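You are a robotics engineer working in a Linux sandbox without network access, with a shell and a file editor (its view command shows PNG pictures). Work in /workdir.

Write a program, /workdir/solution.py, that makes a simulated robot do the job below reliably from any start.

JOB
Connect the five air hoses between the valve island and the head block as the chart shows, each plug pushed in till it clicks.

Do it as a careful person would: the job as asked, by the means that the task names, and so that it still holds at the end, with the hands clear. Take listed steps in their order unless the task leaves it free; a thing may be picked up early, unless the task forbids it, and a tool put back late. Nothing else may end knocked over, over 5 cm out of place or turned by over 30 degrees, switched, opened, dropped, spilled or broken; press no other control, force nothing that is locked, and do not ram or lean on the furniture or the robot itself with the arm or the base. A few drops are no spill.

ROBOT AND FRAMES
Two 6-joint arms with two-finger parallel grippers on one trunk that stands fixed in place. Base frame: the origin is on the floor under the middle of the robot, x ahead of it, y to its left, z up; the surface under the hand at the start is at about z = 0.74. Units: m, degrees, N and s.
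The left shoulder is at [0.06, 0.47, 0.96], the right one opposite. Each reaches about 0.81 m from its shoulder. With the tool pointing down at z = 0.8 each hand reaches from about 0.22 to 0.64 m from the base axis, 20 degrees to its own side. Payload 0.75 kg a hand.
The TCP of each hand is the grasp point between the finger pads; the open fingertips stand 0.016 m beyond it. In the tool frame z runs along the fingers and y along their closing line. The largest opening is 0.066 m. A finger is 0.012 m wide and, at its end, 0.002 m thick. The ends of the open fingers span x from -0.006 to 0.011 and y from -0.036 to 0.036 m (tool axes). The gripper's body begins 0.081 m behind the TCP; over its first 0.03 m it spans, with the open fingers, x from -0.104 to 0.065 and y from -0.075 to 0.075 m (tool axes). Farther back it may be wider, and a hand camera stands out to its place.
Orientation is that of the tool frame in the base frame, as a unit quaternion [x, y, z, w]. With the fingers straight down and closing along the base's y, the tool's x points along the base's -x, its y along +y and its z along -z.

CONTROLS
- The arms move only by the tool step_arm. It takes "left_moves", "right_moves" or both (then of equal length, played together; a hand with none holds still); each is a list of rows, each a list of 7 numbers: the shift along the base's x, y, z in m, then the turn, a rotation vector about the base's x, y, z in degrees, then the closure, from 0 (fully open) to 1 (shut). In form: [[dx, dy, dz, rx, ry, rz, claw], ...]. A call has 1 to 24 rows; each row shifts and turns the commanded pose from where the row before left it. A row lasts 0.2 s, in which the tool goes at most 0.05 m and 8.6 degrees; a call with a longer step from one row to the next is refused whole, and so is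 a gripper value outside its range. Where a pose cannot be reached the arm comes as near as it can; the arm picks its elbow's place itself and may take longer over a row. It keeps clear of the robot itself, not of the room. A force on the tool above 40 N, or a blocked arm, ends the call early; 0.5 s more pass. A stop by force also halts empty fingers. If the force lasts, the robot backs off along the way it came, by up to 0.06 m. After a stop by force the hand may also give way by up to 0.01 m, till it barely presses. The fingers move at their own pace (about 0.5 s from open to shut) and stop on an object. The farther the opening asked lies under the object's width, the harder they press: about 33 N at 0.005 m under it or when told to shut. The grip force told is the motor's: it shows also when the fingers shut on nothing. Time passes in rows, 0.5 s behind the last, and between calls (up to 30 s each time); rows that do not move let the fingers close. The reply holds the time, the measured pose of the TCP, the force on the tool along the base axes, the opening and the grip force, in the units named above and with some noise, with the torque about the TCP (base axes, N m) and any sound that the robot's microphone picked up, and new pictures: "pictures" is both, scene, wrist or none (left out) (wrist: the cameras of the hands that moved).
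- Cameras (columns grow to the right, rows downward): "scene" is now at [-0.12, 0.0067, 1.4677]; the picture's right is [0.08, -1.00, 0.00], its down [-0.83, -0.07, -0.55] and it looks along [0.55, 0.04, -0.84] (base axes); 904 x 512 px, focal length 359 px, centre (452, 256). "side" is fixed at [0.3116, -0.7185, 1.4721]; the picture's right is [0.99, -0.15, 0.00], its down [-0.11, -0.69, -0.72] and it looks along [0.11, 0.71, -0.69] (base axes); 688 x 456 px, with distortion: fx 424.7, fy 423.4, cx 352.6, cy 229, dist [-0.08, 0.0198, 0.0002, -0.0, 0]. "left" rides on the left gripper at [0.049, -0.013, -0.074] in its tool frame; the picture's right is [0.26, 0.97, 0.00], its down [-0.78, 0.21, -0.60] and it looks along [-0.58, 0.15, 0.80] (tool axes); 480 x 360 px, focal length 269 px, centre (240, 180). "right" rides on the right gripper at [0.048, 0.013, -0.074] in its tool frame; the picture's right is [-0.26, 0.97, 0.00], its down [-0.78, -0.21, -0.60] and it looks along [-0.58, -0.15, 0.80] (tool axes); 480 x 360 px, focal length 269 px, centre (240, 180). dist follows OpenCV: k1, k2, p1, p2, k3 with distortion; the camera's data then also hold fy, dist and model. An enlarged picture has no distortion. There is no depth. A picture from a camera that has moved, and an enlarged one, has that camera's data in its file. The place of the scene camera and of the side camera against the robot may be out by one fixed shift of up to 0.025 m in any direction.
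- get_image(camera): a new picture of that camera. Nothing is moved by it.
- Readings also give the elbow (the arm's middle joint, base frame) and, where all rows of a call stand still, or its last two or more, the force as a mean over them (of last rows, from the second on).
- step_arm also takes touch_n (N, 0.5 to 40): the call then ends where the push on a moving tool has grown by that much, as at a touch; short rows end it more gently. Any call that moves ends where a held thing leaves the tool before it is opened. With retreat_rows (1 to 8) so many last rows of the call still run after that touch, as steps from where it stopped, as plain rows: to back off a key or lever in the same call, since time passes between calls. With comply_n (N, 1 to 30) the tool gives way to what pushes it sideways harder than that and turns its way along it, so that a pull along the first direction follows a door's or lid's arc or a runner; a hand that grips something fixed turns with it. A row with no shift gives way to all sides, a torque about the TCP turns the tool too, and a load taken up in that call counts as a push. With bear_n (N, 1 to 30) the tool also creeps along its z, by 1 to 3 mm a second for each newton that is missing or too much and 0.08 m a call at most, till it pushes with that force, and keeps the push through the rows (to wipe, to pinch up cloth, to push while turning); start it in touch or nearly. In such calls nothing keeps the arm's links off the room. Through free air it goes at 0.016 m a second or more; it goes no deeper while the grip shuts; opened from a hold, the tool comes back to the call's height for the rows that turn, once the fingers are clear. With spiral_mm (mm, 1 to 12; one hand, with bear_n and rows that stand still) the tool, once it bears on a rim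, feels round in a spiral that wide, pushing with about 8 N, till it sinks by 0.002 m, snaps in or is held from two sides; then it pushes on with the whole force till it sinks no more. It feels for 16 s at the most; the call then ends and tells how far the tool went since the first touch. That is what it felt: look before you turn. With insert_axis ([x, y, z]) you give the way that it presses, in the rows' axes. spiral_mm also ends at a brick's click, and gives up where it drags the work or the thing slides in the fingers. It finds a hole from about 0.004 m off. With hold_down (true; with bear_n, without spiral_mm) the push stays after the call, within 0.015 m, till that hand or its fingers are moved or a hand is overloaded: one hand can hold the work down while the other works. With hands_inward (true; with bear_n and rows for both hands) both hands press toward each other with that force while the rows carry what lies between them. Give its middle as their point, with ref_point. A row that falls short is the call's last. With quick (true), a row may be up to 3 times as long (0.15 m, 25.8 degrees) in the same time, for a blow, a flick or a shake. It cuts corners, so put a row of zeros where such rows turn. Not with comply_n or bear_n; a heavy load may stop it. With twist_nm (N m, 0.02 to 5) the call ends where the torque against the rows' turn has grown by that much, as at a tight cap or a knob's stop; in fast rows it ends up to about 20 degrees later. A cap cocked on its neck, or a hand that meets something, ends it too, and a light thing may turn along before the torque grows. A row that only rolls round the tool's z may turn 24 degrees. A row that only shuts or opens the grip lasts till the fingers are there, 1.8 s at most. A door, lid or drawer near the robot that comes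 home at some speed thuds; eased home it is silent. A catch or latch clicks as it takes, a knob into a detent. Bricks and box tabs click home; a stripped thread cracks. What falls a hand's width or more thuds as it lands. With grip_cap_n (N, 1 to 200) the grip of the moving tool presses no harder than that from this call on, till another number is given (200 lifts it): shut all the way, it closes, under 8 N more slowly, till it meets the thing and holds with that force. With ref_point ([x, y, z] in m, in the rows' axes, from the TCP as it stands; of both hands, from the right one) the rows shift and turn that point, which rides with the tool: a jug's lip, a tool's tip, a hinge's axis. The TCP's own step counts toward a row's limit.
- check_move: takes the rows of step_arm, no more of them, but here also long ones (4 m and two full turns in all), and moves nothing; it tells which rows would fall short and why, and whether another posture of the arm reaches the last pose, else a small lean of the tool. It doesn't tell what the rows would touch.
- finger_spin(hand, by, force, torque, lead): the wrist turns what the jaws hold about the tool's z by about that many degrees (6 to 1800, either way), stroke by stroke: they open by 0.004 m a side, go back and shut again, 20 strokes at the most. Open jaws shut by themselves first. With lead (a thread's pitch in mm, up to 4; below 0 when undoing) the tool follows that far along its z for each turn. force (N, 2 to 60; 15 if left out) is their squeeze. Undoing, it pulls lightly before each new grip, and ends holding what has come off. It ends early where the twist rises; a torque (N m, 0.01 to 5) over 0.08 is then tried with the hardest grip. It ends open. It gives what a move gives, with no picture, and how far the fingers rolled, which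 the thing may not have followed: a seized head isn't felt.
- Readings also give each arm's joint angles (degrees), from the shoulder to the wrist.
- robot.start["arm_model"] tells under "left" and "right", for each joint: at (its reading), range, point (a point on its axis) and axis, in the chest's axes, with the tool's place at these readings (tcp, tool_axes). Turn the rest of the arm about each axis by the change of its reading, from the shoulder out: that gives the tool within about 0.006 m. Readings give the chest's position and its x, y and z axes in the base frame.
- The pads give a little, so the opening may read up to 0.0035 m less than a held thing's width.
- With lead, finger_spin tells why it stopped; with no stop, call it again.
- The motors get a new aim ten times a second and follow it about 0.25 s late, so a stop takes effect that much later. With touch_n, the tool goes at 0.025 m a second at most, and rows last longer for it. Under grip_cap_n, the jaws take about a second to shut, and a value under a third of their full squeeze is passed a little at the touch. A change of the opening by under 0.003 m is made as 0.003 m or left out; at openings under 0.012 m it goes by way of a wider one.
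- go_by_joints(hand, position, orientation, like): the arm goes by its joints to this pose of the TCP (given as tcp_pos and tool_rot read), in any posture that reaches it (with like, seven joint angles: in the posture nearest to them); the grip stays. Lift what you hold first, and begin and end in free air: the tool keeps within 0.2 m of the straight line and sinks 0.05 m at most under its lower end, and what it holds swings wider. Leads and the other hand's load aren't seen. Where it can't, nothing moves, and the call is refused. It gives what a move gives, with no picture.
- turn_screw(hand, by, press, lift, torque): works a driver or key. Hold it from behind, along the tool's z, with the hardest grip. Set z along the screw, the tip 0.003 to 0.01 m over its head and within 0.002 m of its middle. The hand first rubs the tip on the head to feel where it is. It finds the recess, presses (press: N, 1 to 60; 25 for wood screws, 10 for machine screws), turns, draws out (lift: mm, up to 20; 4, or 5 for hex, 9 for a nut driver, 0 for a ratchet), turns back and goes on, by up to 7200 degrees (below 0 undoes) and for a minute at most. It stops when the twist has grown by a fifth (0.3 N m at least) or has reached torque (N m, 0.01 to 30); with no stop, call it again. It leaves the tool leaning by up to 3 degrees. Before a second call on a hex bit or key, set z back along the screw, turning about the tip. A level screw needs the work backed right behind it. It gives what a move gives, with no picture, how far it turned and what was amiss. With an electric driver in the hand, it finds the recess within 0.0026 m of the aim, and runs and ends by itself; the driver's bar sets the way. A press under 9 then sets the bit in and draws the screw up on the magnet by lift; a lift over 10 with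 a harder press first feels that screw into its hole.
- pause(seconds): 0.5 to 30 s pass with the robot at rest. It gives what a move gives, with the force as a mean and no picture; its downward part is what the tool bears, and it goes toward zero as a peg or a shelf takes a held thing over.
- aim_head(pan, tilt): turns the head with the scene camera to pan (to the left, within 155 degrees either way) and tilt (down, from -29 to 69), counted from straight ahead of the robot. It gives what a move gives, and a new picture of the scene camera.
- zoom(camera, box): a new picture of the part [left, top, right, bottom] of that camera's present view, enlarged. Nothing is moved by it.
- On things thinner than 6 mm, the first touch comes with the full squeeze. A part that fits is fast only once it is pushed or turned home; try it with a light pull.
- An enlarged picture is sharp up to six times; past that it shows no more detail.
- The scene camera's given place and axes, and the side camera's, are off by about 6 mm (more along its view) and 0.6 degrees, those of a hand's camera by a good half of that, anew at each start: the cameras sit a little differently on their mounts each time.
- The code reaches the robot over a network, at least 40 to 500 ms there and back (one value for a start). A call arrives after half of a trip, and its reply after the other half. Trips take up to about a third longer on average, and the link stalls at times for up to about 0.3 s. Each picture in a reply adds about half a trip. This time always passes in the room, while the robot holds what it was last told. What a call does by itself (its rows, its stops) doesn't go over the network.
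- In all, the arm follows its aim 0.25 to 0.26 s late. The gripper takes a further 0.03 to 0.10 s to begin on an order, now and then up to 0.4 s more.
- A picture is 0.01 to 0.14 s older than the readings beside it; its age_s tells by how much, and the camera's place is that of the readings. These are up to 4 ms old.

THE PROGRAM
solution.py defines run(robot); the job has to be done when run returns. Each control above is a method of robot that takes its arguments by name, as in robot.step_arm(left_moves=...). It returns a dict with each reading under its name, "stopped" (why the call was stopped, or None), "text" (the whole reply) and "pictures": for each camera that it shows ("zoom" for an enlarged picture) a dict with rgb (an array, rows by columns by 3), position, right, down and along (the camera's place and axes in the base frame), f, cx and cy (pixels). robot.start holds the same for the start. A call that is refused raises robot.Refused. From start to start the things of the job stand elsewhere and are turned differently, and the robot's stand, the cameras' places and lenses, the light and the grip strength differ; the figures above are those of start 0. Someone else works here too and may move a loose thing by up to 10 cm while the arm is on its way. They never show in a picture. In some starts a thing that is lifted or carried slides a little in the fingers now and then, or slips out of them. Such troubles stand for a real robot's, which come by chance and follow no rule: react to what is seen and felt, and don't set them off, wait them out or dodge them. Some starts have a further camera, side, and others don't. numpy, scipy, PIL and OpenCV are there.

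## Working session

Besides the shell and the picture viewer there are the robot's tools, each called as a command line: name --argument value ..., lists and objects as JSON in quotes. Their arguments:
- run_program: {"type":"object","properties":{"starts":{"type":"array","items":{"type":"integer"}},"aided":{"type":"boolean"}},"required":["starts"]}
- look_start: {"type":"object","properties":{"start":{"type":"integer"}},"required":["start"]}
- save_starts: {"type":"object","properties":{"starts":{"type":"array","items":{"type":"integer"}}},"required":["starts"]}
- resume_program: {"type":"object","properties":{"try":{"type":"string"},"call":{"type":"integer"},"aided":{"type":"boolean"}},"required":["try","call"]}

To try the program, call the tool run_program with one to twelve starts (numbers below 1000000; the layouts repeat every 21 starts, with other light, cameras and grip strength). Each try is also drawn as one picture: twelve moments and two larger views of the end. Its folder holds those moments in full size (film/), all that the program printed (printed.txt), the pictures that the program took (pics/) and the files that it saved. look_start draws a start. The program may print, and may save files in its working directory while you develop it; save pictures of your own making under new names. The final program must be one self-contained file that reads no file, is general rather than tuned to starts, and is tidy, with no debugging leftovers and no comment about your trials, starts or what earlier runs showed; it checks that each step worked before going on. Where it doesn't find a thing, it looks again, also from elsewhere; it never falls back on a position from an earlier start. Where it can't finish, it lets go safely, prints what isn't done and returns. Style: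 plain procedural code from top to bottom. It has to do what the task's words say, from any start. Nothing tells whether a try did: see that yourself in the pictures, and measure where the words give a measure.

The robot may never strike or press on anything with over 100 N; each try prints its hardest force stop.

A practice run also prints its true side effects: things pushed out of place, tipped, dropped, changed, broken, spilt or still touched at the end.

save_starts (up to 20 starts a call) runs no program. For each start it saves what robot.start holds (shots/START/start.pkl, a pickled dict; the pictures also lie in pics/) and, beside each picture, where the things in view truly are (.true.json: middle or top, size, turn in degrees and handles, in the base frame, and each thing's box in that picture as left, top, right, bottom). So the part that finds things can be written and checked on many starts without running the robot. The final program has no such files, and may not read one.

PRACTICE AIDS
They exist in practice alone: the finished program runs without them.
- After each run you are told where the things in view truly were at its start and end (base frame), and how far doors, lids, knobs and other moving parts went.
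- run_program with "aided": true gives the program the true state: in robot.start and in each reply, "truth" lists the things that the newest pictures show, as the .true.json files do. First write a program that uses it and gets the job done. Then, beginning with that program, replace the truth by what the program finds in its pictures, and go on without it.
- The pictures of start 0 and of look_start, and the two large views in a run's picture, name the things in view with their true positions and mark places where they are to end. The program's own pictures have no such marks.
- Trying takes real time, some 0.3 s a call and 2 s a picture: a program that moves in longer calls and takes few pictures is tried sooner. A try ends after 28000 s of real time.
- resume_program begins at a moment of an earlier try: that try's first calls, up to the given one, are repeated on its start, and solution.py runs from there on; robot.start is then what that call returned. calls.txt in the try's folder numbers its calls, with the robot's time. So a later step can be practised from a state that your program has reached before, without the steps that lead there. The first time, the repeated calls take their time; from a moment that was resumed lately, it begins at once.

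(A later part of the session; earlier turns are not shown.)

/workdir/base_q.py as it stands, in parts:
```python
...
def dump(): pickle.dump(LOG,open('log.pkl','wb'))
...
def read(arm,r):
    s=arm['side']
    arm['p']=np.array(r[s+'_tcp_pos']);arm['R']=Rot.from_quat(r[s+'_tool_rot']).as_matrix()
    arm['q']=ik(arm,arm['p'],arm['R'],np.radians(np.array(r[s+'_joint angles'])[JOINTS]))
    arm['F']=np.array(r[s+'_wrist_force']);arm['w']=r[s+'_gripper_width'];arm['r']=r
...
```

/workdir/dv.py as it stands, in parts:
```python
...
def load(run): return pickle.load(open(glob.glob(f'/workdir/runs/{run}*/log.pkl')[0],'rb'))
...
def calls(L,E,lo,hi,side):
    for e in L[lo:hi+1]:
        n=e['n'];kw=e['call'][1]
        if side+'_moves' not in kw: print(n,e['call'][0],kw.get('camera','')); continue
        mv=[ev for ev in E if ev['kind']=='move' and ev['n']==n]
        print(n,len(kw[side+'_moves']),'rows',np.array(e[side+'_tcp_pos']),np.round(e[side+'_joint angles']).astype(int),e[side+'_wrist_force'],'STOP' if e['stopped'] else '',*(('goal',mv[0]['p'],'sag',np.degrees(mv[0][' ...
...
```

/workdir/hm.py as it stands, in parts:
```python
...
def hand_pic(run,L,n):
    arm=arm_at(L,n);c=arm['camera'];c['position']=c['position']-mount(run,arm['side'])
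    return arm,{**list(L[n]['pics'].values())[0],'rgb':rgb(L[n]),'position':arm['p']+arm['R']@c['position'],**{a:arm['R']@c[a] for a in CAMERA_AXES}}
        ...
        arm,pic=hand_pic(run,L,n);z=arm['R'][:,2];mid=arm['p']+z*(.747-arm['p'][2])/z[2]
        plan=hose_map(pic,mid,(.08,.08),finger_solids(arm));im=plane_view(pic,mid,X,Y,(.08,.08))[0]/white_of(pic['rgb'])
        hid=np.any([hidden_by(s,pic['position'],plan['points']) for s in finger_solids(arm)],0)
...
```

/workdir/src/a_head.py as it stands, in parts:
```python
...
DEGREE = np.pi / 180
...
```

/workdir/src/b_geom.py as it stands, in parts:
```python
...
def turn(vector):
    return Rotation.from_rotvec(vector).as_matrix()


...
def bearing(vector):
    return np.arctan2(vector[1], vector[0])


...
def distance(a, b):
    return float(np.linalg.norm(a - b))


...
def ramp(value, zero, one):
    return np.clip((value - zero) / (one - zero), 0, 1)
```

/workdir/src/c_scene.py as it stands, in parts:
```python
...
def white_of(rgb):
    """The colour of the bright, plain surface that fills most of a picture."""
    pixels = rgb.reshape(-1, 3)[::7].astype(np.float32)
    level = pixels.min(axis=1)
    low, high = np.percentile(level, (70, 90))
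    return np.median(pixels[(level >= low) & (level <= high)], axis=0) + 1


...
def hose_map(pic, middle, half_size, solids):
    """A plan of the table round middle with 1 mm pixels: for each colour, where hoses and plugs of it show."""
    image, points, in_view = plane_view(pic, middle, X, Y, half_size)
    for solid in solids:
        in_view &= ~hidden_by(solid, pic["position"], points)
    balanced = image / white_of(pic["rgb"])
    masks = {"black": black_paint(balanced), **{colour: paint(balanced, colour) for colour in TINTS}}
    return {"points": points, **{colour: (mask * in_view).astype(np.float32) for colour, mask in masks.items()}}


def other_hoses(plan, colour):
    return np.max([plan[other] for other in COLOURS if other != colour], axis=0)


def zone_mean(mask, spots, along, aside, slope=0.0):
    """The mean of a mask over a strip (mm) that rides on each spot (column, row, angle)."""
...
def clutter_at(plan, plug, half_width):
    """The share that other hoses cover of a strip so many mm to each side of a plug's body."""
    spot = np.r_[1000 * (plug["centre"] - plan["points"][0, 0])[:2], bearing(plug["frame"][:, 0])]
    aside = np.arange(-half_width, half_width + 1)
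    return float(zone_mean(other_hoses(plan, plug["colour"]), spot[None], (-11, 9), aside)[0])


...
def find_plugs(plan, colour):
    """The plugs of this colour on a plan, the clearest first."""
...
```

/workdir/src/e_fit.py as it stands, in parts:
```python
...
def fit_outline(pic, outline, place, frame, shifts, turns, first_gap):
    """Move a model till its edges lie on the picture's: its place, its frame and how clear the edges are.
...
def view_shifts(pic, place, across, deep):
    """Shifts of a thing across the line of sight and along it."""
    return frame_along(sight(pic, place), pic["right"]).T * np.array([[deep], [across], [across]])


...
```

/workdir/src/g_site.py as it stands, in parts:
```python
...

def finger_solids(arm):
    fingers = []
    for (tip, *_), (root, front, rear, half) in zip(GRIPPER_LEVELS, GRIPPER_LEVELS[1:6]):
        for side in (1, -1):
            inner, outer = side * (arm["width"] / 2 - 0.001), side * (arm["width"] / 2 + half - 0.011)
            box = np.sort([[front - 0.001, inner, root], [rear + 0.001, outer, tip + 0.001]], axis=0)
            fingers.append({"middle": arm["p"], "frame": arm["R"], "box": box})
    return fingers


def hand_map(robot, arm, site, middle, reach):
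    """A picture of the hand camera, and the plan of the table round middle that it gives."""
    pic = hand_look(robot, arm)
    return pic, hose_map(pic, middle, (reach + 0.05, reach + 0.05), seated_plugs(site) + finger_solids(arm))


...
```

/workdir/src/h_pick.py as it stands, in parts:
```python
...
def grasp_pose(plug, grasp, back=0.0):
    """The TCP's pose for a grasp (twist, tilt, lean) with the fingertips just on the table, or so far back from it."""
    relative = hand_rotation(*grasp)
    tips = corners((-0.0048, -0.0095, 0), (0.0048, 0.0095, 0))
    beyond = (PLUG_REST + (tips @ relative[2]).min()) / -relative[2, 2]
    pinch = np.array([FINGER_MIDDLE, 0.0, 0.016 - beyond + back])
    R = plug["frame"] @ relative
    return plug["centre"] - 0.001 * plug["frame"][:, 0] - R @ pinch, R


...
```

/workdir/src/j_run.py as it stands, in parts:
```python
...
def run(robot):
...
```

View /workdir/view/a.png

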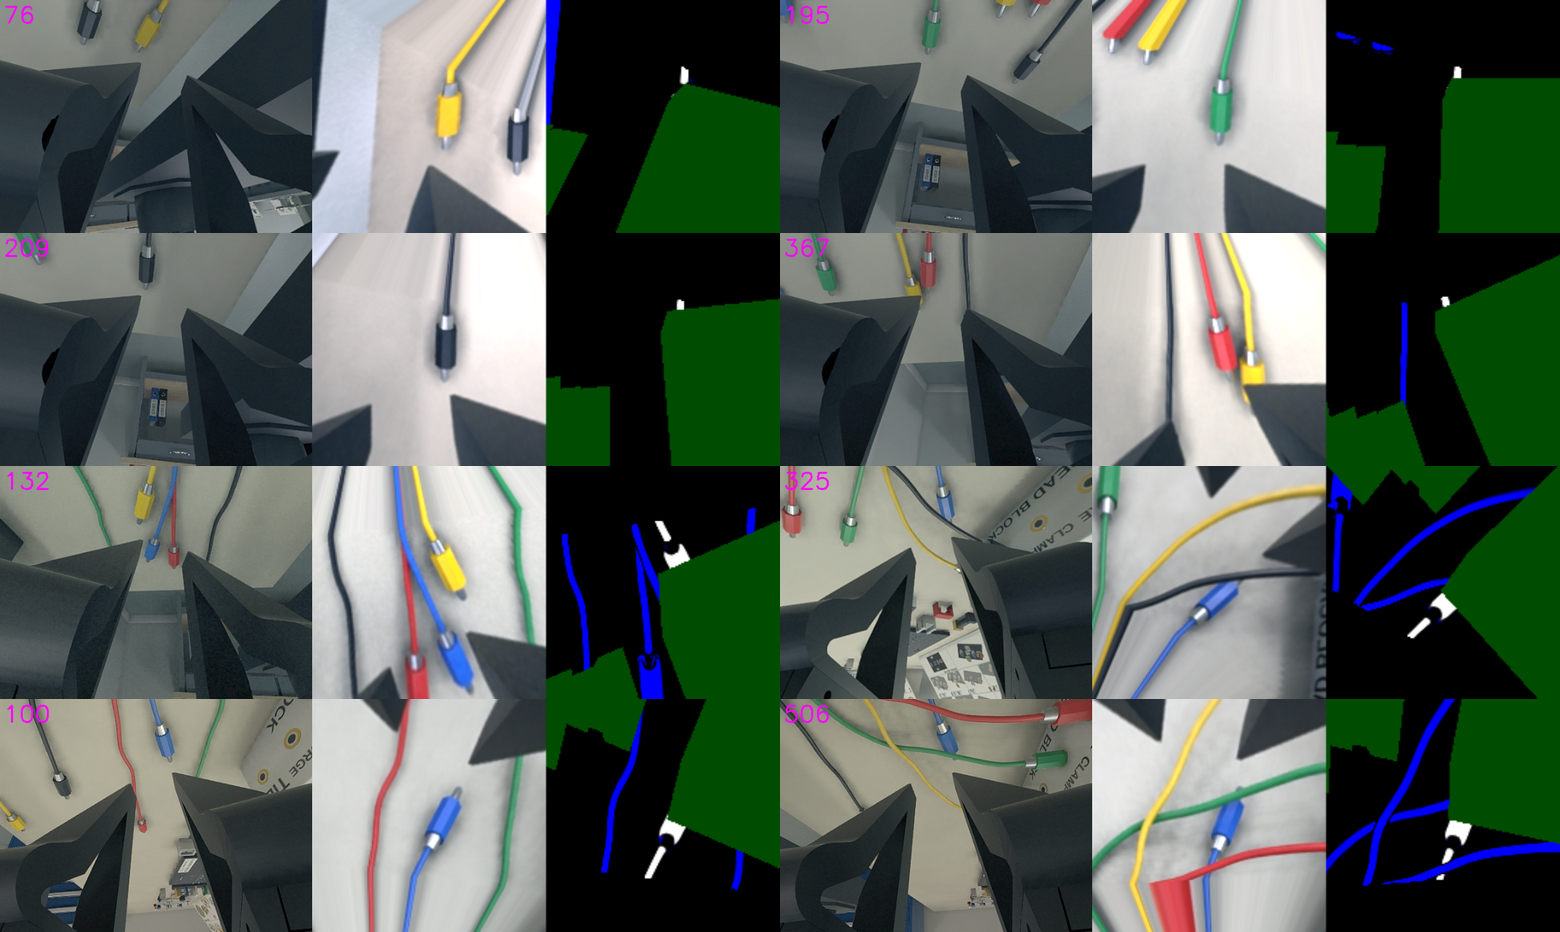

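```bash
cd /workdir && export OMP_NUM_THREADS=1 && python3 tr.py 014_start55 014_start56 014_start57 014_start58 014_start59 | grep -v ' ok ' | grep -v -E 'DRAG\([^)]*\)$' | grep -v -E '[0-9]\)$' ; python3 - <<'EOF'
from dv import *
L,E=load('014_start50')
calls(L,E,268,284,'left');calls(L,E,680,690,'right')
EOF
```

```text
== 014_start55
138 t244 e8 g(yelL 0.21,0.27 y90 0/0/32)... w13.3 LAY
205 t366 e7 g(yelR 0.20,-0.22 y-90 0/0/-32)... w13.3 LAY
== 014_start56
45 t65 e10 g(yelL 0.22,0.28 y90 20/22/12).. g(yelL 0.22,0.27 y88 0/0/18)... w13.4 LAY
204 t339 e7 g(yelR 0.22,-0.25 y-90 -20/22/-12).. g(yelR 0.21,-0.25 y-84 0/0/-24)... w13.4 LAY
== 014_start57
39 t51 e10 g(blaL 0.24,0.31 y102 0/22/6).. C0.11
88 t147 e9 g(bluL 0.50,0.27 y78 0/0/-18)... w13.7 LAY
259 t467 e6 DRAG(black 0.248 0.286 0.747 'left',   0.263, 0.249, 0.747 ) w2.7 LAY
274 t495 e6 g(blaL 0.27,0.22 y120 0/22/6). C0.14
281 t516 e6 g(bluR 0.45,-0.24 y-90 0/22/6).. g(bluR 0.45,-0.24 y-90 10/22/6)... w12.9 h(3,13 t27) lined snap16 DONE
543 t975 e1 DRAG(black 0.364 0.057 0.747 'left',   0.357, 0.064, 0.747 ) w3.1 LAY
558 t1001 e1 g(blaL 0.30,0.23 y126 0/22/6). C0.13
591 t1073 e1 g(blaL 0.30,0.23 y126 0/22/6). C0.1
650 t1219 e1 g(blaL 0.30,0.23 y126 0/22/6). C0.13
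709 t1378 e0 DRAG(black 0.323 0.192 0.747 'left',   0.323, 0.192, 0.747 ) w2.7 LAY
== 014_start58
80 t118 e9 g(bluL 0.51,0.31 y78 -20/22/-12)... w12.7 h(1,16 t23) LAY
433 t733 e2 g(redR 0.57,-0.34 y-168 10/0/-6) l.85 l.85
547 t1010 e1 DRAG(black 0.303 0.207 0.747 'left',   0.297, 0.224, 0.747 ) w13.2 LAY
622 t1141 e1 DRAG(red 0.356 0.298 0.746 'left',   0.315, 0.249, 0.747 ) <STOP stopped in row 1 (left hand):> w4.1 LAY
644 t1181 e1 DRAG(red 0.35 0.194 0.747 'left',   0.319, 0.16 , 0.747 ) w2.7 LAY
666 t1223 e1 DRAG(red 0.325 0.118 0.747 'left',   0.294, 0.09 , 0.747 ) w2.7 LAY
688 t1265 e1 DRAG(red 0.297 0.043 0.747 'left',   0.263, 0.016, 0.747 ) w2.7 LAY
710 t1306 e1 DRAG(red 0.392 0.19 0.747 'left',   0.357, 0.164, 0.747 ) w2.7 LAY
734 t1353 e1 DRAG(red 0.352 0.124 0.747 'left',   0.315, 0.1 , 0.747 ) w2.4 LAY
== 014_start59
49 t90 e10 g(greR 0.48,-0.21 y-90 0/22/12).. g(greR 0.48,-0.22 y-99 20/22/12)... w12.5 h(1,18 t20) LAY
86 t171 e10 g(greL 0.49,0.20 y78 -10/22/-12).. g(greL 0.48,0.22 y83 0/10/-24).. l1.02 w13.3 LAY
122 t249 e10 g(redR 0.17,-0.17 y-132 )
134 t280 e10 g(yelL 0.21,0.19 y90 0/0/24).. l1.08 w13.7 LAY
161 t340 e10 DRAG(red 0.175 -0.169 0.741 'right',   0.23 , -0.1 , 0.747 ) <STOP stopped in row 6 (right hand):> w2.7 LAY
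268 18 rows [0.375 0.174 0.863] [ 43  24   0  95   0  63 -56] [-4.3, 5.0, 0.1]  goal [0.378 0.172 0.87 ] sag [ 0.5  0.7  0.2 -1.  -1.   1. ]
269 4 rows [0.377 0.171 0.807] [ 43  30   0  99   0  52 -56] [-0.4, -1.1, 2.9]  goal [0.378 0.172 0.806] sag [ 0.4 -0.5  0.6 -1.1 -2.2  0.9]
270 get_image left
271 7 rows [0.385 0.173 0.766] [ 42  35   0  98   0  47 -57] [-5.4, 3.8, 1.5]  goal [0.385 0.172 0.766] sag [ 0.3 -0.3  0.6 -1.5 -2.2  1.5]
272 7 rows [0.386 0.174 0.756] [ 42  37   0  98   0  46 -56] [-8.3, 10.0, 17.1]  goal [0.385 0.172 0.748] sag [ 0.6 -0.1  0.1 -2.  -1.8  2. ]
273 2 rows [0.38  0.173 0.756] [ 43  36   0  98   0  47 -56] [-2.0, 2.1, 1.4] STOP
274 4 rows [0.386 0.172 0.812] [ 43  30   0  97  -2  53 -54] [0.2, 0.8, -4.0]  goal [0.38  0.173 0.815] sag [ 0.6 -0.1  0.1 -2.  -1.8  2. ]
275 5 rows [0.422 0.103 0.814] [ 45  43   0  72   0  66 -54] [-6.7, 6.2, 1.3]  goal [0.422 0.104 0.815] sag [ 0.2 -0.5  0.2  0.2 -0.2 -0.6]
276 3 rows [0.422 0.104 0.791] [ 45  45   0  73   0  63 -54] [-0.2, -0.1, 2.3]  goal [0.422 0.104 0.79 ] sag [ 0.2 -0.7  0.3  0.1  0.1 -0.1]
277 6 rows [0.421 0.105 0.759] [ 45  48   0  74   0  60 -54] [-0.7, 1.4, 2.6]  goal [0.422 0.104 0.76 ] sag [ 0.2 -0.6  0.2  0.1  0.1 -0.2]
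278 2 rows [0.422 0.105 0.759] [ 45  48   0  74   0  60 -54] [-1.3, 1.1, 3.1] 
279 6 rows [0.422 0.105 0.866] [ 45  39   0  69   0  74 -54] [0.7, -1.4, -4.0]  goal [0.422 0.105 0.87 ] sag [ 0.2 -0.6  0.2  0.1  0.1 -0.2]
280 18 rows [0.33  0.466 1.007] [  2 -16   0 117  -1  78   2] [0.6, 0.2, -2.6]  goal [0.33 0.47 1.  ] sag [ 0.2 -1.3  0.6  0.1 -0.  -0.3]
281 zoom scene
282 10 rows [0.284 0.245 0.905] [ 37  12   0 109  13  78  32] [-5.0, 4.1, -0.3]  goal [0.28  0.24  0.905] sag [-1.6 -0.5  1.3  1.2 -0.9 -2.5]
283 get_image left
284 6 rows [0.279 0.376 0.907] [ 18  -1   0 125   7  76  14] [5.3, -2.8, -2.5]  goal [0.28  0.38  0.905] sag [-0.6 -1.1  1.9  1.4 -1.9 -1.8]
680 2 rows [ 0.338 -0.082  0.763] [ 54  40   0  89   0  49 -66] [-1.0, -2.0, 14.9] 
681 4 rows [ 0.338 -0.082  0.812] [ 54  35   0  88   0  56 -65] [0.1, -0.3, -4.4]  goal [ 0.338 -0.082  0.815] sag [-0.  -0.6  1.2 -0.9 -3.   1. ]
682 5 rows [ 0.329 -0.172  0.82 ] [ 48  22   0 109   0  47 -72] [1.0, 1.9, -0.3] STOP
683 2 rows [ 0.329 -0.173  0.82 ] [ 48  22   0 109   0  47 -72] [0.5, 0.1, 0.5] 
684 4 rows [ 0.334 -0.173  0.87 ] [ 48  16   0 107  -1  53 -72] [1.4, 0.0, -3.2]  goal [ 0.329 -0.173  0.87 ] sag [ 0.1 -1.   1.2 -1.3 -2.8  0.4]
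685 21 rows [ 0.331 -0.466  1.004] [  2 -15   0 117  -1  79   1] [1.7, -1.3, -1.6]  goal [ 0.33 -0.47  1.  ] sag [ 0.1 -0.3  0.1 -0.  -0.2 -0. ]
686 zoom scene
687 step_arm 
688 get_image left
689 step_arm 
690 get_image left
```

```bash
cd /workdir && export OMP_NUM_THREADS=1 && python3 - <<'EOF'
s=open('src/g_site.py').read()
old=s[s.index("def finger_solids(arm):"):s.index("def hand_map(")]
s=s.replace(old,'''def fingertips(arm):
    inner = arm["width"] / 2 - 0.001
    boxes = [np.sort([[-0.009, side * inner, -0.01], [0.010, side * (inner + 0.012), 0.017]], axis=0) for side in (1, -1)]
    return [{"middle": arm["p"], "frame": arm["R"], "box": box} for box in boxes]


''').replace("finger_solids(arm)","fingertips(arm)")
open('src/g_site.py','w').write(s)
s=open('src/c_scene.py').read()
s=s.replace('''    balanced = image / white_of(pic["rgb"])
    masks = {"black"''','''    near = np.linalg.norm((points - middle)[..., :2] / half_size, axis=-1) < 0.6
    balanced = image / white_of(image[near & in_view] if (near & in_view).sum() > 500 else pic["rgb"])
    masks = {"black"''')
s=s.replace('''    return float(zone_mean(other_hoses(plan, plug["colour"]), spot[None], (-11, 9), aside)[0])''',
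'''    return float(zone_mean(ramp(other_hoses(plan, plug["colour"]), 0.6, 1), spot[None], (-11, 9), aside)[0])''')
open('src/c_scene.py','w').write(s)
s=open('hm.py').read().replace('finger_solids','fingertips');open('hm.py','w').write(s)
EOF
cat > t16.py <<'EOF'
from hm import *
from multiprocessing import Pool
def one(run):
    L,E=load(run);out=[];seen=set()
    T=open(glob.glob(f'runs/{run}*/trace.txt')[0]).read().split('\n')
    for l in T:
        w=l.split()
        if len(w)<5 or w[2]!='grasp' or 'None' in l: continue
        n=int(w[0]);col=w[4];c=np.array(l.split('[')[1].split(']')[0].split(),float)
        key=(col,tuple(np.round(c[:2]*50)))
        if key in seen: continue
        seen.add(key)
        while n<len(L) and L[n]['call'][0]!='get_image': n+=1
        if n>=len(L): continue
        arm,pic=hand_pic(run,L,n)
        tr=[t for t in L[n]['truth'] if t['name']==col+' plug' and distance(np.array(t['centre']),c)<.04]
        plan=hose_map(pic,c,(.18,.18),fingertips(arm))
        F=sorted([f for f in find_plugs(plan,col) if distance(f['centre'],c)<.13],key=lambda f:3*distance(f['centre'],c)-f['score'])[:2]
        res=[]
        for f in F:
            turns=f['frame'].T*np.array([[3],[3],[5]])*DEGREE;sh=view_shifts(pic,f['centre'],.002,.008)
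            fits=[fit_outline(pic,plug_outline,f['centre'],turn(y*DEGREE*Z)@f['frame'],sh,turns,.002) for y in(0,10,-10)]
            b=max(fits,key=lambda x:x[2])
            ok=bool(tr) and distance(f['centre'][:2],np.array(tr[0]['centre'][:2]))<.03
            res.append((ok,f['score'],b[2],clutter_at(plan,f,3),fits[0][2],(np.degrees(bearing(b[1][:,0]))-tr[0]['yaw'])%180-90 if ok else 0))
        out.append((run[-2:],n,col,bool(tr),res))
    return out
if __name__=='__main__':
    O=[o for x in Pool(2).map(one,sys.argv[1:],1) for o in x];pickle.dump(O,open('t16.pkl','wb'))
    good=[o[4][0] for o in O if o[4] and o[4][0][0]]
    print(len(O),len(good),np.percentile(np.array(good,float)[:,1:],(0,2,10,50,90,100),axis=0).T)
    for o in O:
        r=o[4]
        if not(r and r[0][0] and r[0][2]>1.05 and r[0][3]<.04 and abs(r[0][5])<9): print(o[:4],np.array(r,float).round(2).tolist())
    print('false fits',np.sort([x[2] for o in O for x in o[4] if not x[0]])[-10:])
EOF
time python3 t16.py 014_start5{0,1,2,3,4,5,6,7,8,9}
```

```text
173 158 [[ 0.499  0.596  0.749  0.99   1.     1.   ]
 [ 1.148  1.211  1.313  1.513  1.845  2.202]
 [ 0.     0.     0.     0.     0.     0.176]
 [ 1.132  1.155  1.3    1.51   1.841  2.202]
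 [-9.84  -9.497 -7.162  0.666  5.028 21.368]]
('50', 663, 'red', False) []
('51', 525, 'blue', False) []
('51', 567, 'black', False) []
('51', 760, 'black', False) [[0.0, 0.51, 1.46, 0.0, 1.44, 0.0]]
('54', 449, 'blue', True) [[1.0, 0.57, 1.24, 0.0, 1.24, 14.57]]
('54', 589, 'blue', True) [[1.0, 1.0, 1.76, 0.0, 1.76, 12.01]]
('54', 638, 'blue', True) [[1.0, 1.0, 1.69, 0.0, 1.69, 21.37]]
('54', 660, 'blue', True) [[1.0, 1.0, 1.37, 0.0, 1.35, -9.64], [0.0, 0.44, 1.13, 0.07, 1.06, 0.0]]
('54', 660, 'blue', True) [[1.0, 1.0, 1.37, 0.0, 1.35, -9.64], [0.0, 0.44, 1.13, 0.07, 1.06, 0.0]]
('54', 691, 'blue', True) [[1.0, 1.0, 1.41, 0.0, 1.4, 10.41]]
('57', 160, 'black', False) []
('57', 533, 'black', False) []
('57', 609, 'black', False) [[0.0, 0.58, 1.31, 0.0, 1.3, 0.0], [0.0, 0.48, 1.13, 0.0, 0.95, 0.0]]
('57', 609, 'black', False) [[0.0, 0.61, 1.41, 0.0, 1.06, 0.0], [0.0, 0.45, 1.08, 0.0, 0.87, 0.0]]
('57', 693, 'black', False) []
('58', 43, 'yellow', True) [[1.0, 1.0, 1.32, 0.0, 1.32, -9.28]]
('58', 282, 'black', False) []
('58', 438, 'red', False) [[0.0, 0.44, 0.85, 0.0, 0.85, 0.0]]
('58', 453, 'black', True) [[1.0, 0.52, 1.62, 0.0, 1.62, -9.12]]
('58', 498, 'black', False) []
('58', 513, 'black', True) [[1.0, 0.87, 1.79, 0.0, 1.79, -9.4]]
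('58', 513, 'black', True) [[1.0, 0.73, 1.8, 0.0, 1.8, -9.84], [0.0, 0.48, 1.51, 0.14, 1.51, 0.0]]
('58', 518, 'black', True) [[1.0, 0.5, 1.54, 0.18, 1.52, -6.25], [1.0, 0.6, 1.79, 0.0, 1.76, -7.49]]
('58', 537, 'black', False) []
('58', 641, 'red', True) [[1.0, 1.0, 1.57, 0.0, 1.57, -9.51]]
('59', 55, 'green', True) [[0.0, 0.97, 1.44, 0.0, 1.44, 0.0]]
('59', 488, 'black', False) []
false fits [1.084 1.126 1.134 1.134 1.197 1.306 1.407 1.439 1.456 1.511]
real	1m51.210s
user	3m29.552s
sys	0m1.660s
```

```bash
cd /workdir; ls; wc -l src/*; cat src/a_head.py src/b_geom.py src/c_scene.py
```

```text
a4.py
an1.py
an2.pkl
an2.py
an3.py
base_exp.py
base_q.py
build.py
dev.py
devtail.py
dv.py
exp.py
exph.py
hm.py
kin.py
lg.py
mkset.py
mont.py
pics
runs
sc.py
set13.pkl
shots
solution.py
src
src_012
src_013b
start0
t1.py
t10.pkl
t10.py
t11.py
t12.py
t13.py
t14.py
t15.py
t16.pkl
t16.py
t2.py
t3.py
t4.py
t5.py
t6.py
t7.pkl
t7.py
t8.py
t9.py
tools_truth.py
tr.py
v1.py
view
vis0.py
   65 src/a_head.py
   74 src/b_geom.py
  177 src/c_scene.py
   71 src/d_chart.py
  150 src/e_fit.py
  175 src/f_arm.py
  210 src/g_site.py
  245 src/h_pick.py
   93 src/i_insert.py
  112 src/j_run.py
 1372 total
"""Connect the five air hoses between the valve island and the head block as the chart shows.

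The scene camera finds the ports, reads the chart and finds the loose plugs. The hand cameras
measure plugs and ports by fitting edge models to their pictures. Each plug is levelled in front
of its port, led in along the port's axis and pushed until it clicks.
"""
import itertools

import cv2
import numpy as np
from scipy.linalg import block_diag
from scipy.optimize import least_squares, linear_sum_assignment
from scipy.spatial.transform import Rotation

X, Y, Z = np.eye(3)
DEGREE = np.pi / 180

# The room and the parts (m). A plug's frame has x toward its tip, a port's has x into the block.
TABLE = 0.74
TABLE_MIDDLE, TABLE_HALF_SIZE = np.array([0.39, 0.0, 0.7469]), (0.22, 0.52)
PORT_HEIGHT = 0.040
PORT_PITCH = 0.042
FACE_HALF_WIDTH, FACE_TOP = 0.107, 0.036
BLOCK_TOPS = {"valve": 0.065, "head": 0.055}
RING_RADII = (0.00793, 0.0052)
PLUG_RADIUS = 0.0075
PLUG_REST = 0.0069
BODY_REAR, BODY_MIDDLE, BODY_FRONT, PLUG_TIP = -0.014, -0.002, 0.010, 0.022
HOSE_LENGTH, HOSE_REACH = 0.47, 0.56
PLUG_WIDTHS = (0.008, 0.014)

# Colours as a share of the table's brightness in red, green and blue.
TINTS = {
    "red": (0.99, 0.37, 0.41),
    "blue": (0.31, 0.54, 1.10),
    "yellow": (1.14, 0.97, 0.25),
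    "green": (0.31, 0.75, 0.55),
}
COLOURS = (*TINTS, "black")
RING_COLOURS = {"valve": "blue", "head": "yellow"}
FAINTEST_RING, FAINTEST_PLUG, FAINTEST_OUTLINE = 0.03, 0.4, 0.9

# The robot: the joints that move, their friction as a dead band, and their stiffness (N m per rad).
JOINTS = [0, 1, 3, 4, 5, 6]
PLAY = np.radians([0.25, 0.66, 0.40, 0.14, 0.11, 0.28])
STIFFNESS = np.array([60.0, 265.0, 227.0, 60.0, 140.0, 11.0])
MOST_SAG = np.radians([2.0, 3.0, 5.5, 3.0, 5.0, 3.0])
STRAIGHTEST_ELBOW, STRAIGHTEST_WRIST = 24 * DEGREE, 4 * DEGREE
LONGEST_LEAD = 0.068
BASE_PLATE = {"middle": np.zeros(3), "frame": np.eye(3), "box": np.array([[-0.3, -0.6, 0.6], [0.18, 0.6, 0.833]]),
              "margin": 0.010}
WIDE_OPEN, PLUG_OPEN = 0.066, 0.024
FINGER_MIDDLE = 0.0037
CAMERA_AXES = ("right", "down", "along")

# The gripper's outline as it stands open round a plug: z, least and greatest x, and greatest y in the tool's frame.
GRIPPER_LEVELS = np.array([(0.016, -0.001, 0.009, 0.015), (0.004, -0.0045, 0.012, 0.0185), (-0.008, -0.008, 0.015, 0.022),
                           (-0.018, -0.011, 0.020, 0.028), (-0.027, -0.014, 0.025, 0.033), (-0.045, -0.020, 0.035, 0.045),
                           (-0.081, -0.035, 0.035, 0.075), (-0.11, -0.035, 0.035, 0.075)])

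# The hand leans back by this much over a plug, so that it clears the block.
GRASP_TILT = 22 * DEGREE

# A round is one try at one end; ten are needed if nothing goes wrong.
MOST_ROUNDS = 50


# ---------------------------------------------------------------- geometry

def unit(vector):
    return vector / np.maximum(np.linalg.norm(vector, axis=-1, keepdims=True), 1e-12)


def turn(vector):
    return Rotation.from_rotvec(vector).as_matrix()


def turn_vector(matrix):
    return Rotation.from_matrix(matrix).as_rotvec()


def heading(yaw):
    return np.array([np.cos(yaw), np.sin(yaw), 0.0])


def bearing(vector):
    return np.arctan2(vector[1], vector[0])


def project(pic, points):
    local = (np.asarray(points) - pic["position"]) @ np.array([pic["right"], pic["down"], pic["along"]]).T
    return pic["f"] * local[..., :2] / np.maximum(local[..., 2:], 1e-3) + [pic["cx"], pic["cy"]]


def sight(pic, points):
    return unit(points - pic["position"])


def box_round(pic, points, margin=0.0):
    """The part of a picture that holds these points, for the zoom."""
    pixels = project(pic, np.reshape(points, (-1, 3)))
    size = np.array(pic["rgb"].shape[1::-1])
    low = np.clip(pixels.min(axis=0) - margin, 0, size - 40)
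    high = np.clip(pixels.max(axis=0) + margin, low + 40, size)
    return [*low.tolist(), *high.tolist()]


def corners(low, high):
    return np.stack(np.meshgrid(*zip(low, high)), axis=-1).reshape(-1, 3)


def frame_along(axis, side):
    """The frame with this x axis whose y axis is nearest to side."""
    up = unit(np.cross(axis, side))
    return np.column_stack([unit(axis), np.cross(up, unit(axis)), up])


def level_frame(yaw):
    return turn(yaw * Z)


def hand_rotation(yaw=0.0, tilt=0.0, lean=0.0):
    """Fingers down, then tipped toward the heading yaw by tilt and to its left by lean."""
    return turn(yaw * Z) @ turn(lean * X) @ turn((np.pi - tilt) * Y)


def distance(a, b):
    return float(np.linalg.norm(a - b))


def clearance(points, solid):
    """The least distance of some points from a solid, less its margin; below zero inside it."""
    local = (points - solid["middle"]) @ solid["frame"]
    beyond = np.maximum(solid["box"][0] - local, local - solid["box"][1])
    return (np.linalg.norm(np.maximum(beyond, 0), axis=-1) + np.minimum(beyond.max(axis=-1), 0)).min() - solid["margin"]


def ramp(value, zero, one):
    return np.clip((value - zero) / (one - zero), 0, 1)


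# ---------------------------------------------------------------- finding things in pictures

def sample(image, pixels):
    flat = (pixels - 0.5).reshape(len(pixels), -1, 2).astype(np.float32)
    values = cv2.remap(image, flat, None, cv2.INTER_LINEAR, borderMode=cv2.BORDER_REPLICATE)
    return values.reshape(pixels.shape[:-1] + image.shape[2:])


def plane_view(pic, middle, across, down, half_size, step=0.001):
    """A plane as seen square on: its picture, the point behind each pixel, and where it is in view."""
    columns, rows = (np.arange(-half, half + step / 2, step) for half in half_size)
    points = middle + columns[None, :, None] * across + rows[:, None, None] * down
    pixels = project(pic, points)
    scale = np.linalg.norm(project(pic, middle + step * across) - project(pic, middle))
    image = cv2.GaussianBlur(pic["rgb"].astype(np.float32), (0, 0), min(3.0, 0.3 + 0.3 * scale))
    in_view = ((pixels > 0) & (pixels < pic["rgb"].shape[1::-1])).all(axis=-1)
    return sample(image, pixels), points, in_view


def white_of(rgb):
    """The colour of the bright, plain surface that fills most of a picture."""
    pixels = rgb.reshape(-1, 3)[::7].astype(np.float32)
    level = pixels.min(axis=1)
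    low, high = np.percentile(level, (70, 90))
    return np.median(pixels[(level >= low) & (level <= high)], axis=0) + 1


def paint(image, colour):
    """How much each pixel of a white-balanced picture has this colour, from 0 to 1."""
    tint = np.float32(TINTS[colour]) - np.float32(np.mean(TINTS[colour]))
    chroma = image - image.mean(axis=-1, keepdims=True)
    along = chroma @ unit(tint)
    aside = np.linalg.norm(chroma - along[..., None] * unit(tint), axis=-1)
    share = (along - aside) / np.linalg.norm(tint) / (0.4 + 0.6 * image.mean(axis=-1) / np.mean(TINTS[colour]))
    return ramp(share, 0.2, 0.55)


def ring_response(image, colour):
    """High at the middle of a coloured port ring, in a view with 1 mm pixels."""
    tint = unit(np.float32(TINTS[colour]) - np.float32(np.mean(TINTS[colour])))
    chroma = np.log(image + 15) @ tint
    rows, columns = np.mgrid[-13:14, -13:14]
    radius = np.hypot(rows, columns)

    def mean_over(zone):
        return cv2.filter2D(chroma, -1, (zone / zone.sum()).astype(np.float32))

    ring = (radius > 5.5) & (radius < 8)
    quarters = (rows > abs(columns), -rows > abs(columns), columns >= abs(rows), -columns >= abs(rows))
    steps = [mean_over(ring & part) - mean_over((radius > 10) & (radius < 13) & part) for part in quarters]
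    outer = np.sort(steps, axis=0)[:3].mean(axis=0)
    return np.minimum(outer, mean_over(ring) - mean_over(radius < 3.5))


def find_port_row(pic, colour, middle, down, half_size):
    """Five rings in a row, searched in a plane: their middles from left to right, and how clear the faintest is."""
    image, points, in_view = plane_view(pic, middle, -Y, down, half_size)
    response = cv2.GaussianBlur(ring_response(image, colour) * in_view, (0, 0), 0.8)
    tops = np.argwhere(response == cv2.dilate(response, np.ones((21, 21))))
    tops = tops[np.argsort(-response[tuple(tops.T)])[:16]]
    places, strengths = points[tuple(tops.T)], response[tuple(tops.T)]
    best, row = 0.0, None
    for left, right in itertools.permutations(places, 2):
        if abs(left[1] - right[1] - 4 * PORT_PITCH) < PORT_PITCH and abs((left - right) @ down) < 0.06:
            misses = np.linalg.norm(np.linspace(left, right, 5)[:, None] - places, axis=-1)
            nearest = misses.argmin(axis=1)
            if misses.min(axis=1).max() < 0.008 and strengths[nearest].min() > best:
                best, row = strengths[nearest].min(), places[nearest]
    return row, float(best)


def hidden_by(solid, eye, points):
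    """Which points a solid hides from the eye."""
    eye, points = ((places - solid["middle"]) @ solid["frame"] for places in (eye, points))
    passes = (solid["box"][:, None, None] - eye) / (points - eye + 1e-9)
    enters, leaves = passes.min(axis=0).max(axis=-1), passes.max(axis=0).min(axis=-1)
    return np.maximum(enters, 0) < np.minimum(leaves, 1)


def disc(size):
    return cv2.getStructuringElement(cv2.MORPH_ELLIPSE, (size, size))


def black_paint(image):
    """How much each pixel of a white-balanced plan is black plastic, which is darker than a shadow or shines violet."""
    red, green, blue = np.moveaxis(image, -1, 0)
    ground = cv2.morphologyEx(green, cv2.MORPH_CLOSE, disc(27)) + 0.01
    sheen = np.clip((red + blue) / 2 - green, 0, 0.08)
    vivid = cv2.dilate(np.ptp(image, axis=-1), np.ones((3, 3)))
    return ramp((green - 4 * sheen) / ground, 0.56, 0.4) * ramp(vivid / ground, 0.28, 0.18) * (ground > 0.4)


def hose_map(pic, middle, half_size, solids):
    """A plan of the table round middle with 1 mm pixels: for each colour, where hoses and plugs of it show."""
    image, points, in_view = plane_view(pic, middle, X, Y, half_size)
    for solid in solids:
        in_view &= ~hidden_by(solid, pic["position"], points)
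    near = np.linalg.norm((points - middle)[..., :2] / half_size, axis=-1) < 0.6
    balanced = image / white_of(image[near & in_view] if (near & in_view).sum() > 500 else pic["rgb"])
    masks = {"black": black_paint(balanced), **{colour: paint(balanced, colour) for colour in TINTS}}
    return {"points": points, **{colour: (mask * in_view).astype(np.float32) for colour, mask in masks.items()}}


def other_hoses(plan, colour):
    return np.max([plan[other] for other in COLOURS if other != colour], axis=0)


def zone_mean(mask, spots, along, aside, slope=0.0):
    """The mean of a mask over a strip (mm) that rides on each spot (column, row, angle)."""
    a, b = (grid.ravel() for grid in np.meshgrid(np.linspace(*along, abs(along[1] - along[0]) // 2 + 1), aside))
    b = b + slope * (a - along[1])
    cos, sin = np.cos(spots[:, 2:]), np.sin(spots[:, 2:])
    pixels = np.stack([spots[:, :1] + a * cos - b * sin, spots[:, 1:2] + a * sin + b * cos], axis=-1)
    return sample(mask, pixels + 0.5).mean(axis=1)


def clutter_at(plan, plug, half_width):
    """The share that other hoses cover of a strip so many mm to each side of a plug's body."""
    spot = np.r_[1000 * (plug["centre"] - plan["points"][0, 0])[:2], bearing(plug["frame"][:, 0])]
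    aside = np.arange(-half_width, half_width + 1)
    return float(zone_mean(ramp(other_hoses(plan, plug["colour"]), 0.6, 1), spot[None], (-11, 9), aside)[0])


def plug_likeness(masks, spots):
    """How like a plug each spot is: a body of the right size, a bare ferrule, a hose behind it and none ahead."""
    own, maybe, thin, wide = masks
    body = np.mean([zone_mean(maybe, spots, (-10, 10), (side,)) ** 0.5 for side in (-5, 0, 5)], axis=0) ** 2
    body *= np.minimum(zone_mean(own, spots, (-10, 10), (-5, 0, 5)) / 0.6, 1)
    flanks = [zone_mean(own, spots, (-12, 12), (side * 12, side * 15)) for side in (-1, 1)]
    slopes = np.linspace(-0.4, 0.4, 5)
    behind = np.max([zone_mean(thin, spots, (-39, -23), (0,), slope) for slope in slopes], axis=0)
    ahead = np.max([zone_mean(wide, spots, (39, 25), (0,), slope) for slope in slopes], axis=0)
    bare = 1 - 0.55 * ahead - 0.3 * zone_mean(own, spots, (-18, -16), (-3, 0, 3))
    return body * bare * (1 - 0.7 * np.min(flanks, axis=0) - 0.2 * np.max(flanks, axis=0)) * (0.5 + 0.5 * behind)


def find_plugs(plan, colour):
    """The plugs of this colour on a plan, the clearest first."""
    own = plan[colour]
    maybe = np.maximum(own, 0.5 * np.max([plan[other] for other in TINTS], axis=0))
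    thin = cv2.dilate(own - cv2.morphologyEx(own, cv2.MORPH_OPEN, disc(11)), np.ones((3, 3)))
    masks = own, maybe, thin, cv2.dilate(own, np.ones((7, 7)))
    blobs = cv2.GaussianBlur(own, (0, 0), 4) - cv2.GaussianBlur(own, (0, 0), 16)
    shifts = np.stack(np.meshgrid(np.arange(-6, 7, 2), np.arange(-6, 7, 2), np.radians(np.arange(0, 360, 6))), -1)
    plugs = []
    while blobs.max() > 0.25 and len(plugs) < 24:
        row, column = np.unravel_index(blobs.argmax(), blobs.shape)
        cv2.circle(blobs, (int(column), int(row)), 12, 0, -1)
        spots = shifts.reshape(-1, 3) + (column, row, 0)
        scores = plug_likeness(masks, spots)
        best = spots[scores.argmax()]
        centre = plan["points"][0, 0] + np.r_[best[:2] / 1000, 0] - heading(best[2]) * BODY_MIDDLE
        plugs.append({"colour": colour, "centre": centre, "frame": level_frame(best[2]), "score": float(scores.max())})
    plugs.sort(key=lambda plug: -plug["score"])
    return [plug for i, plug in enumerate(plugs) if plug["score"] > FAINTEST_PLUG
            and all(distance(plug["centre"], other["centre"]) > 0.02 for other in plugs[:i])]


def find_holds(plan, colour):
    """Places on a plan where this hose lies alone, each given like a plug that lies along it."""
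    own = plan[colour]
    _, parts, stats, _ = cv2.connectedComponentsWithStats((own > 0.5).astype(np.uint8))
    length = np.hypot(stats[:, cv2.CC_STAT_WIDTH], stats[:, cv2.CC_STAT_HEIGHT])
    slender = (length > 40) & (stats[:, cv2.CC_STAT_AREA] < 9 * length)
    alone = cv2.GaussianBlur(other_hoses(plan, colour), (0, 0), 7) < 0.02
    middle = cv2.GaussianBlur(own, (0, 0), 1.5)
    ridge = (middle > 0.6) & (middle > cv2.dilate(middle, np.ones((3, 3))) - 0.05)
    holds = []
    for row, column in np.argwhere(slender[parts] & alone & ridge):
        centre = plan["points"][row, column]
        moments = cv2.moments(cv2.getRectSubPix(own, (19, 19), (float(column), float(row))) * disc(19))
        if 50 < moments["m00"] < 130 and all(distance(centre, hold["centre"]) > 0.008 for hold in holds):
            yaw = np.arctan2(2 * moments["mu11"], moments["mu20"] - moments["mu02"]) / 2
            holds.append({"colour": colour, "centre": centre, "frame": level_frame(yaw)})
    return holds
```

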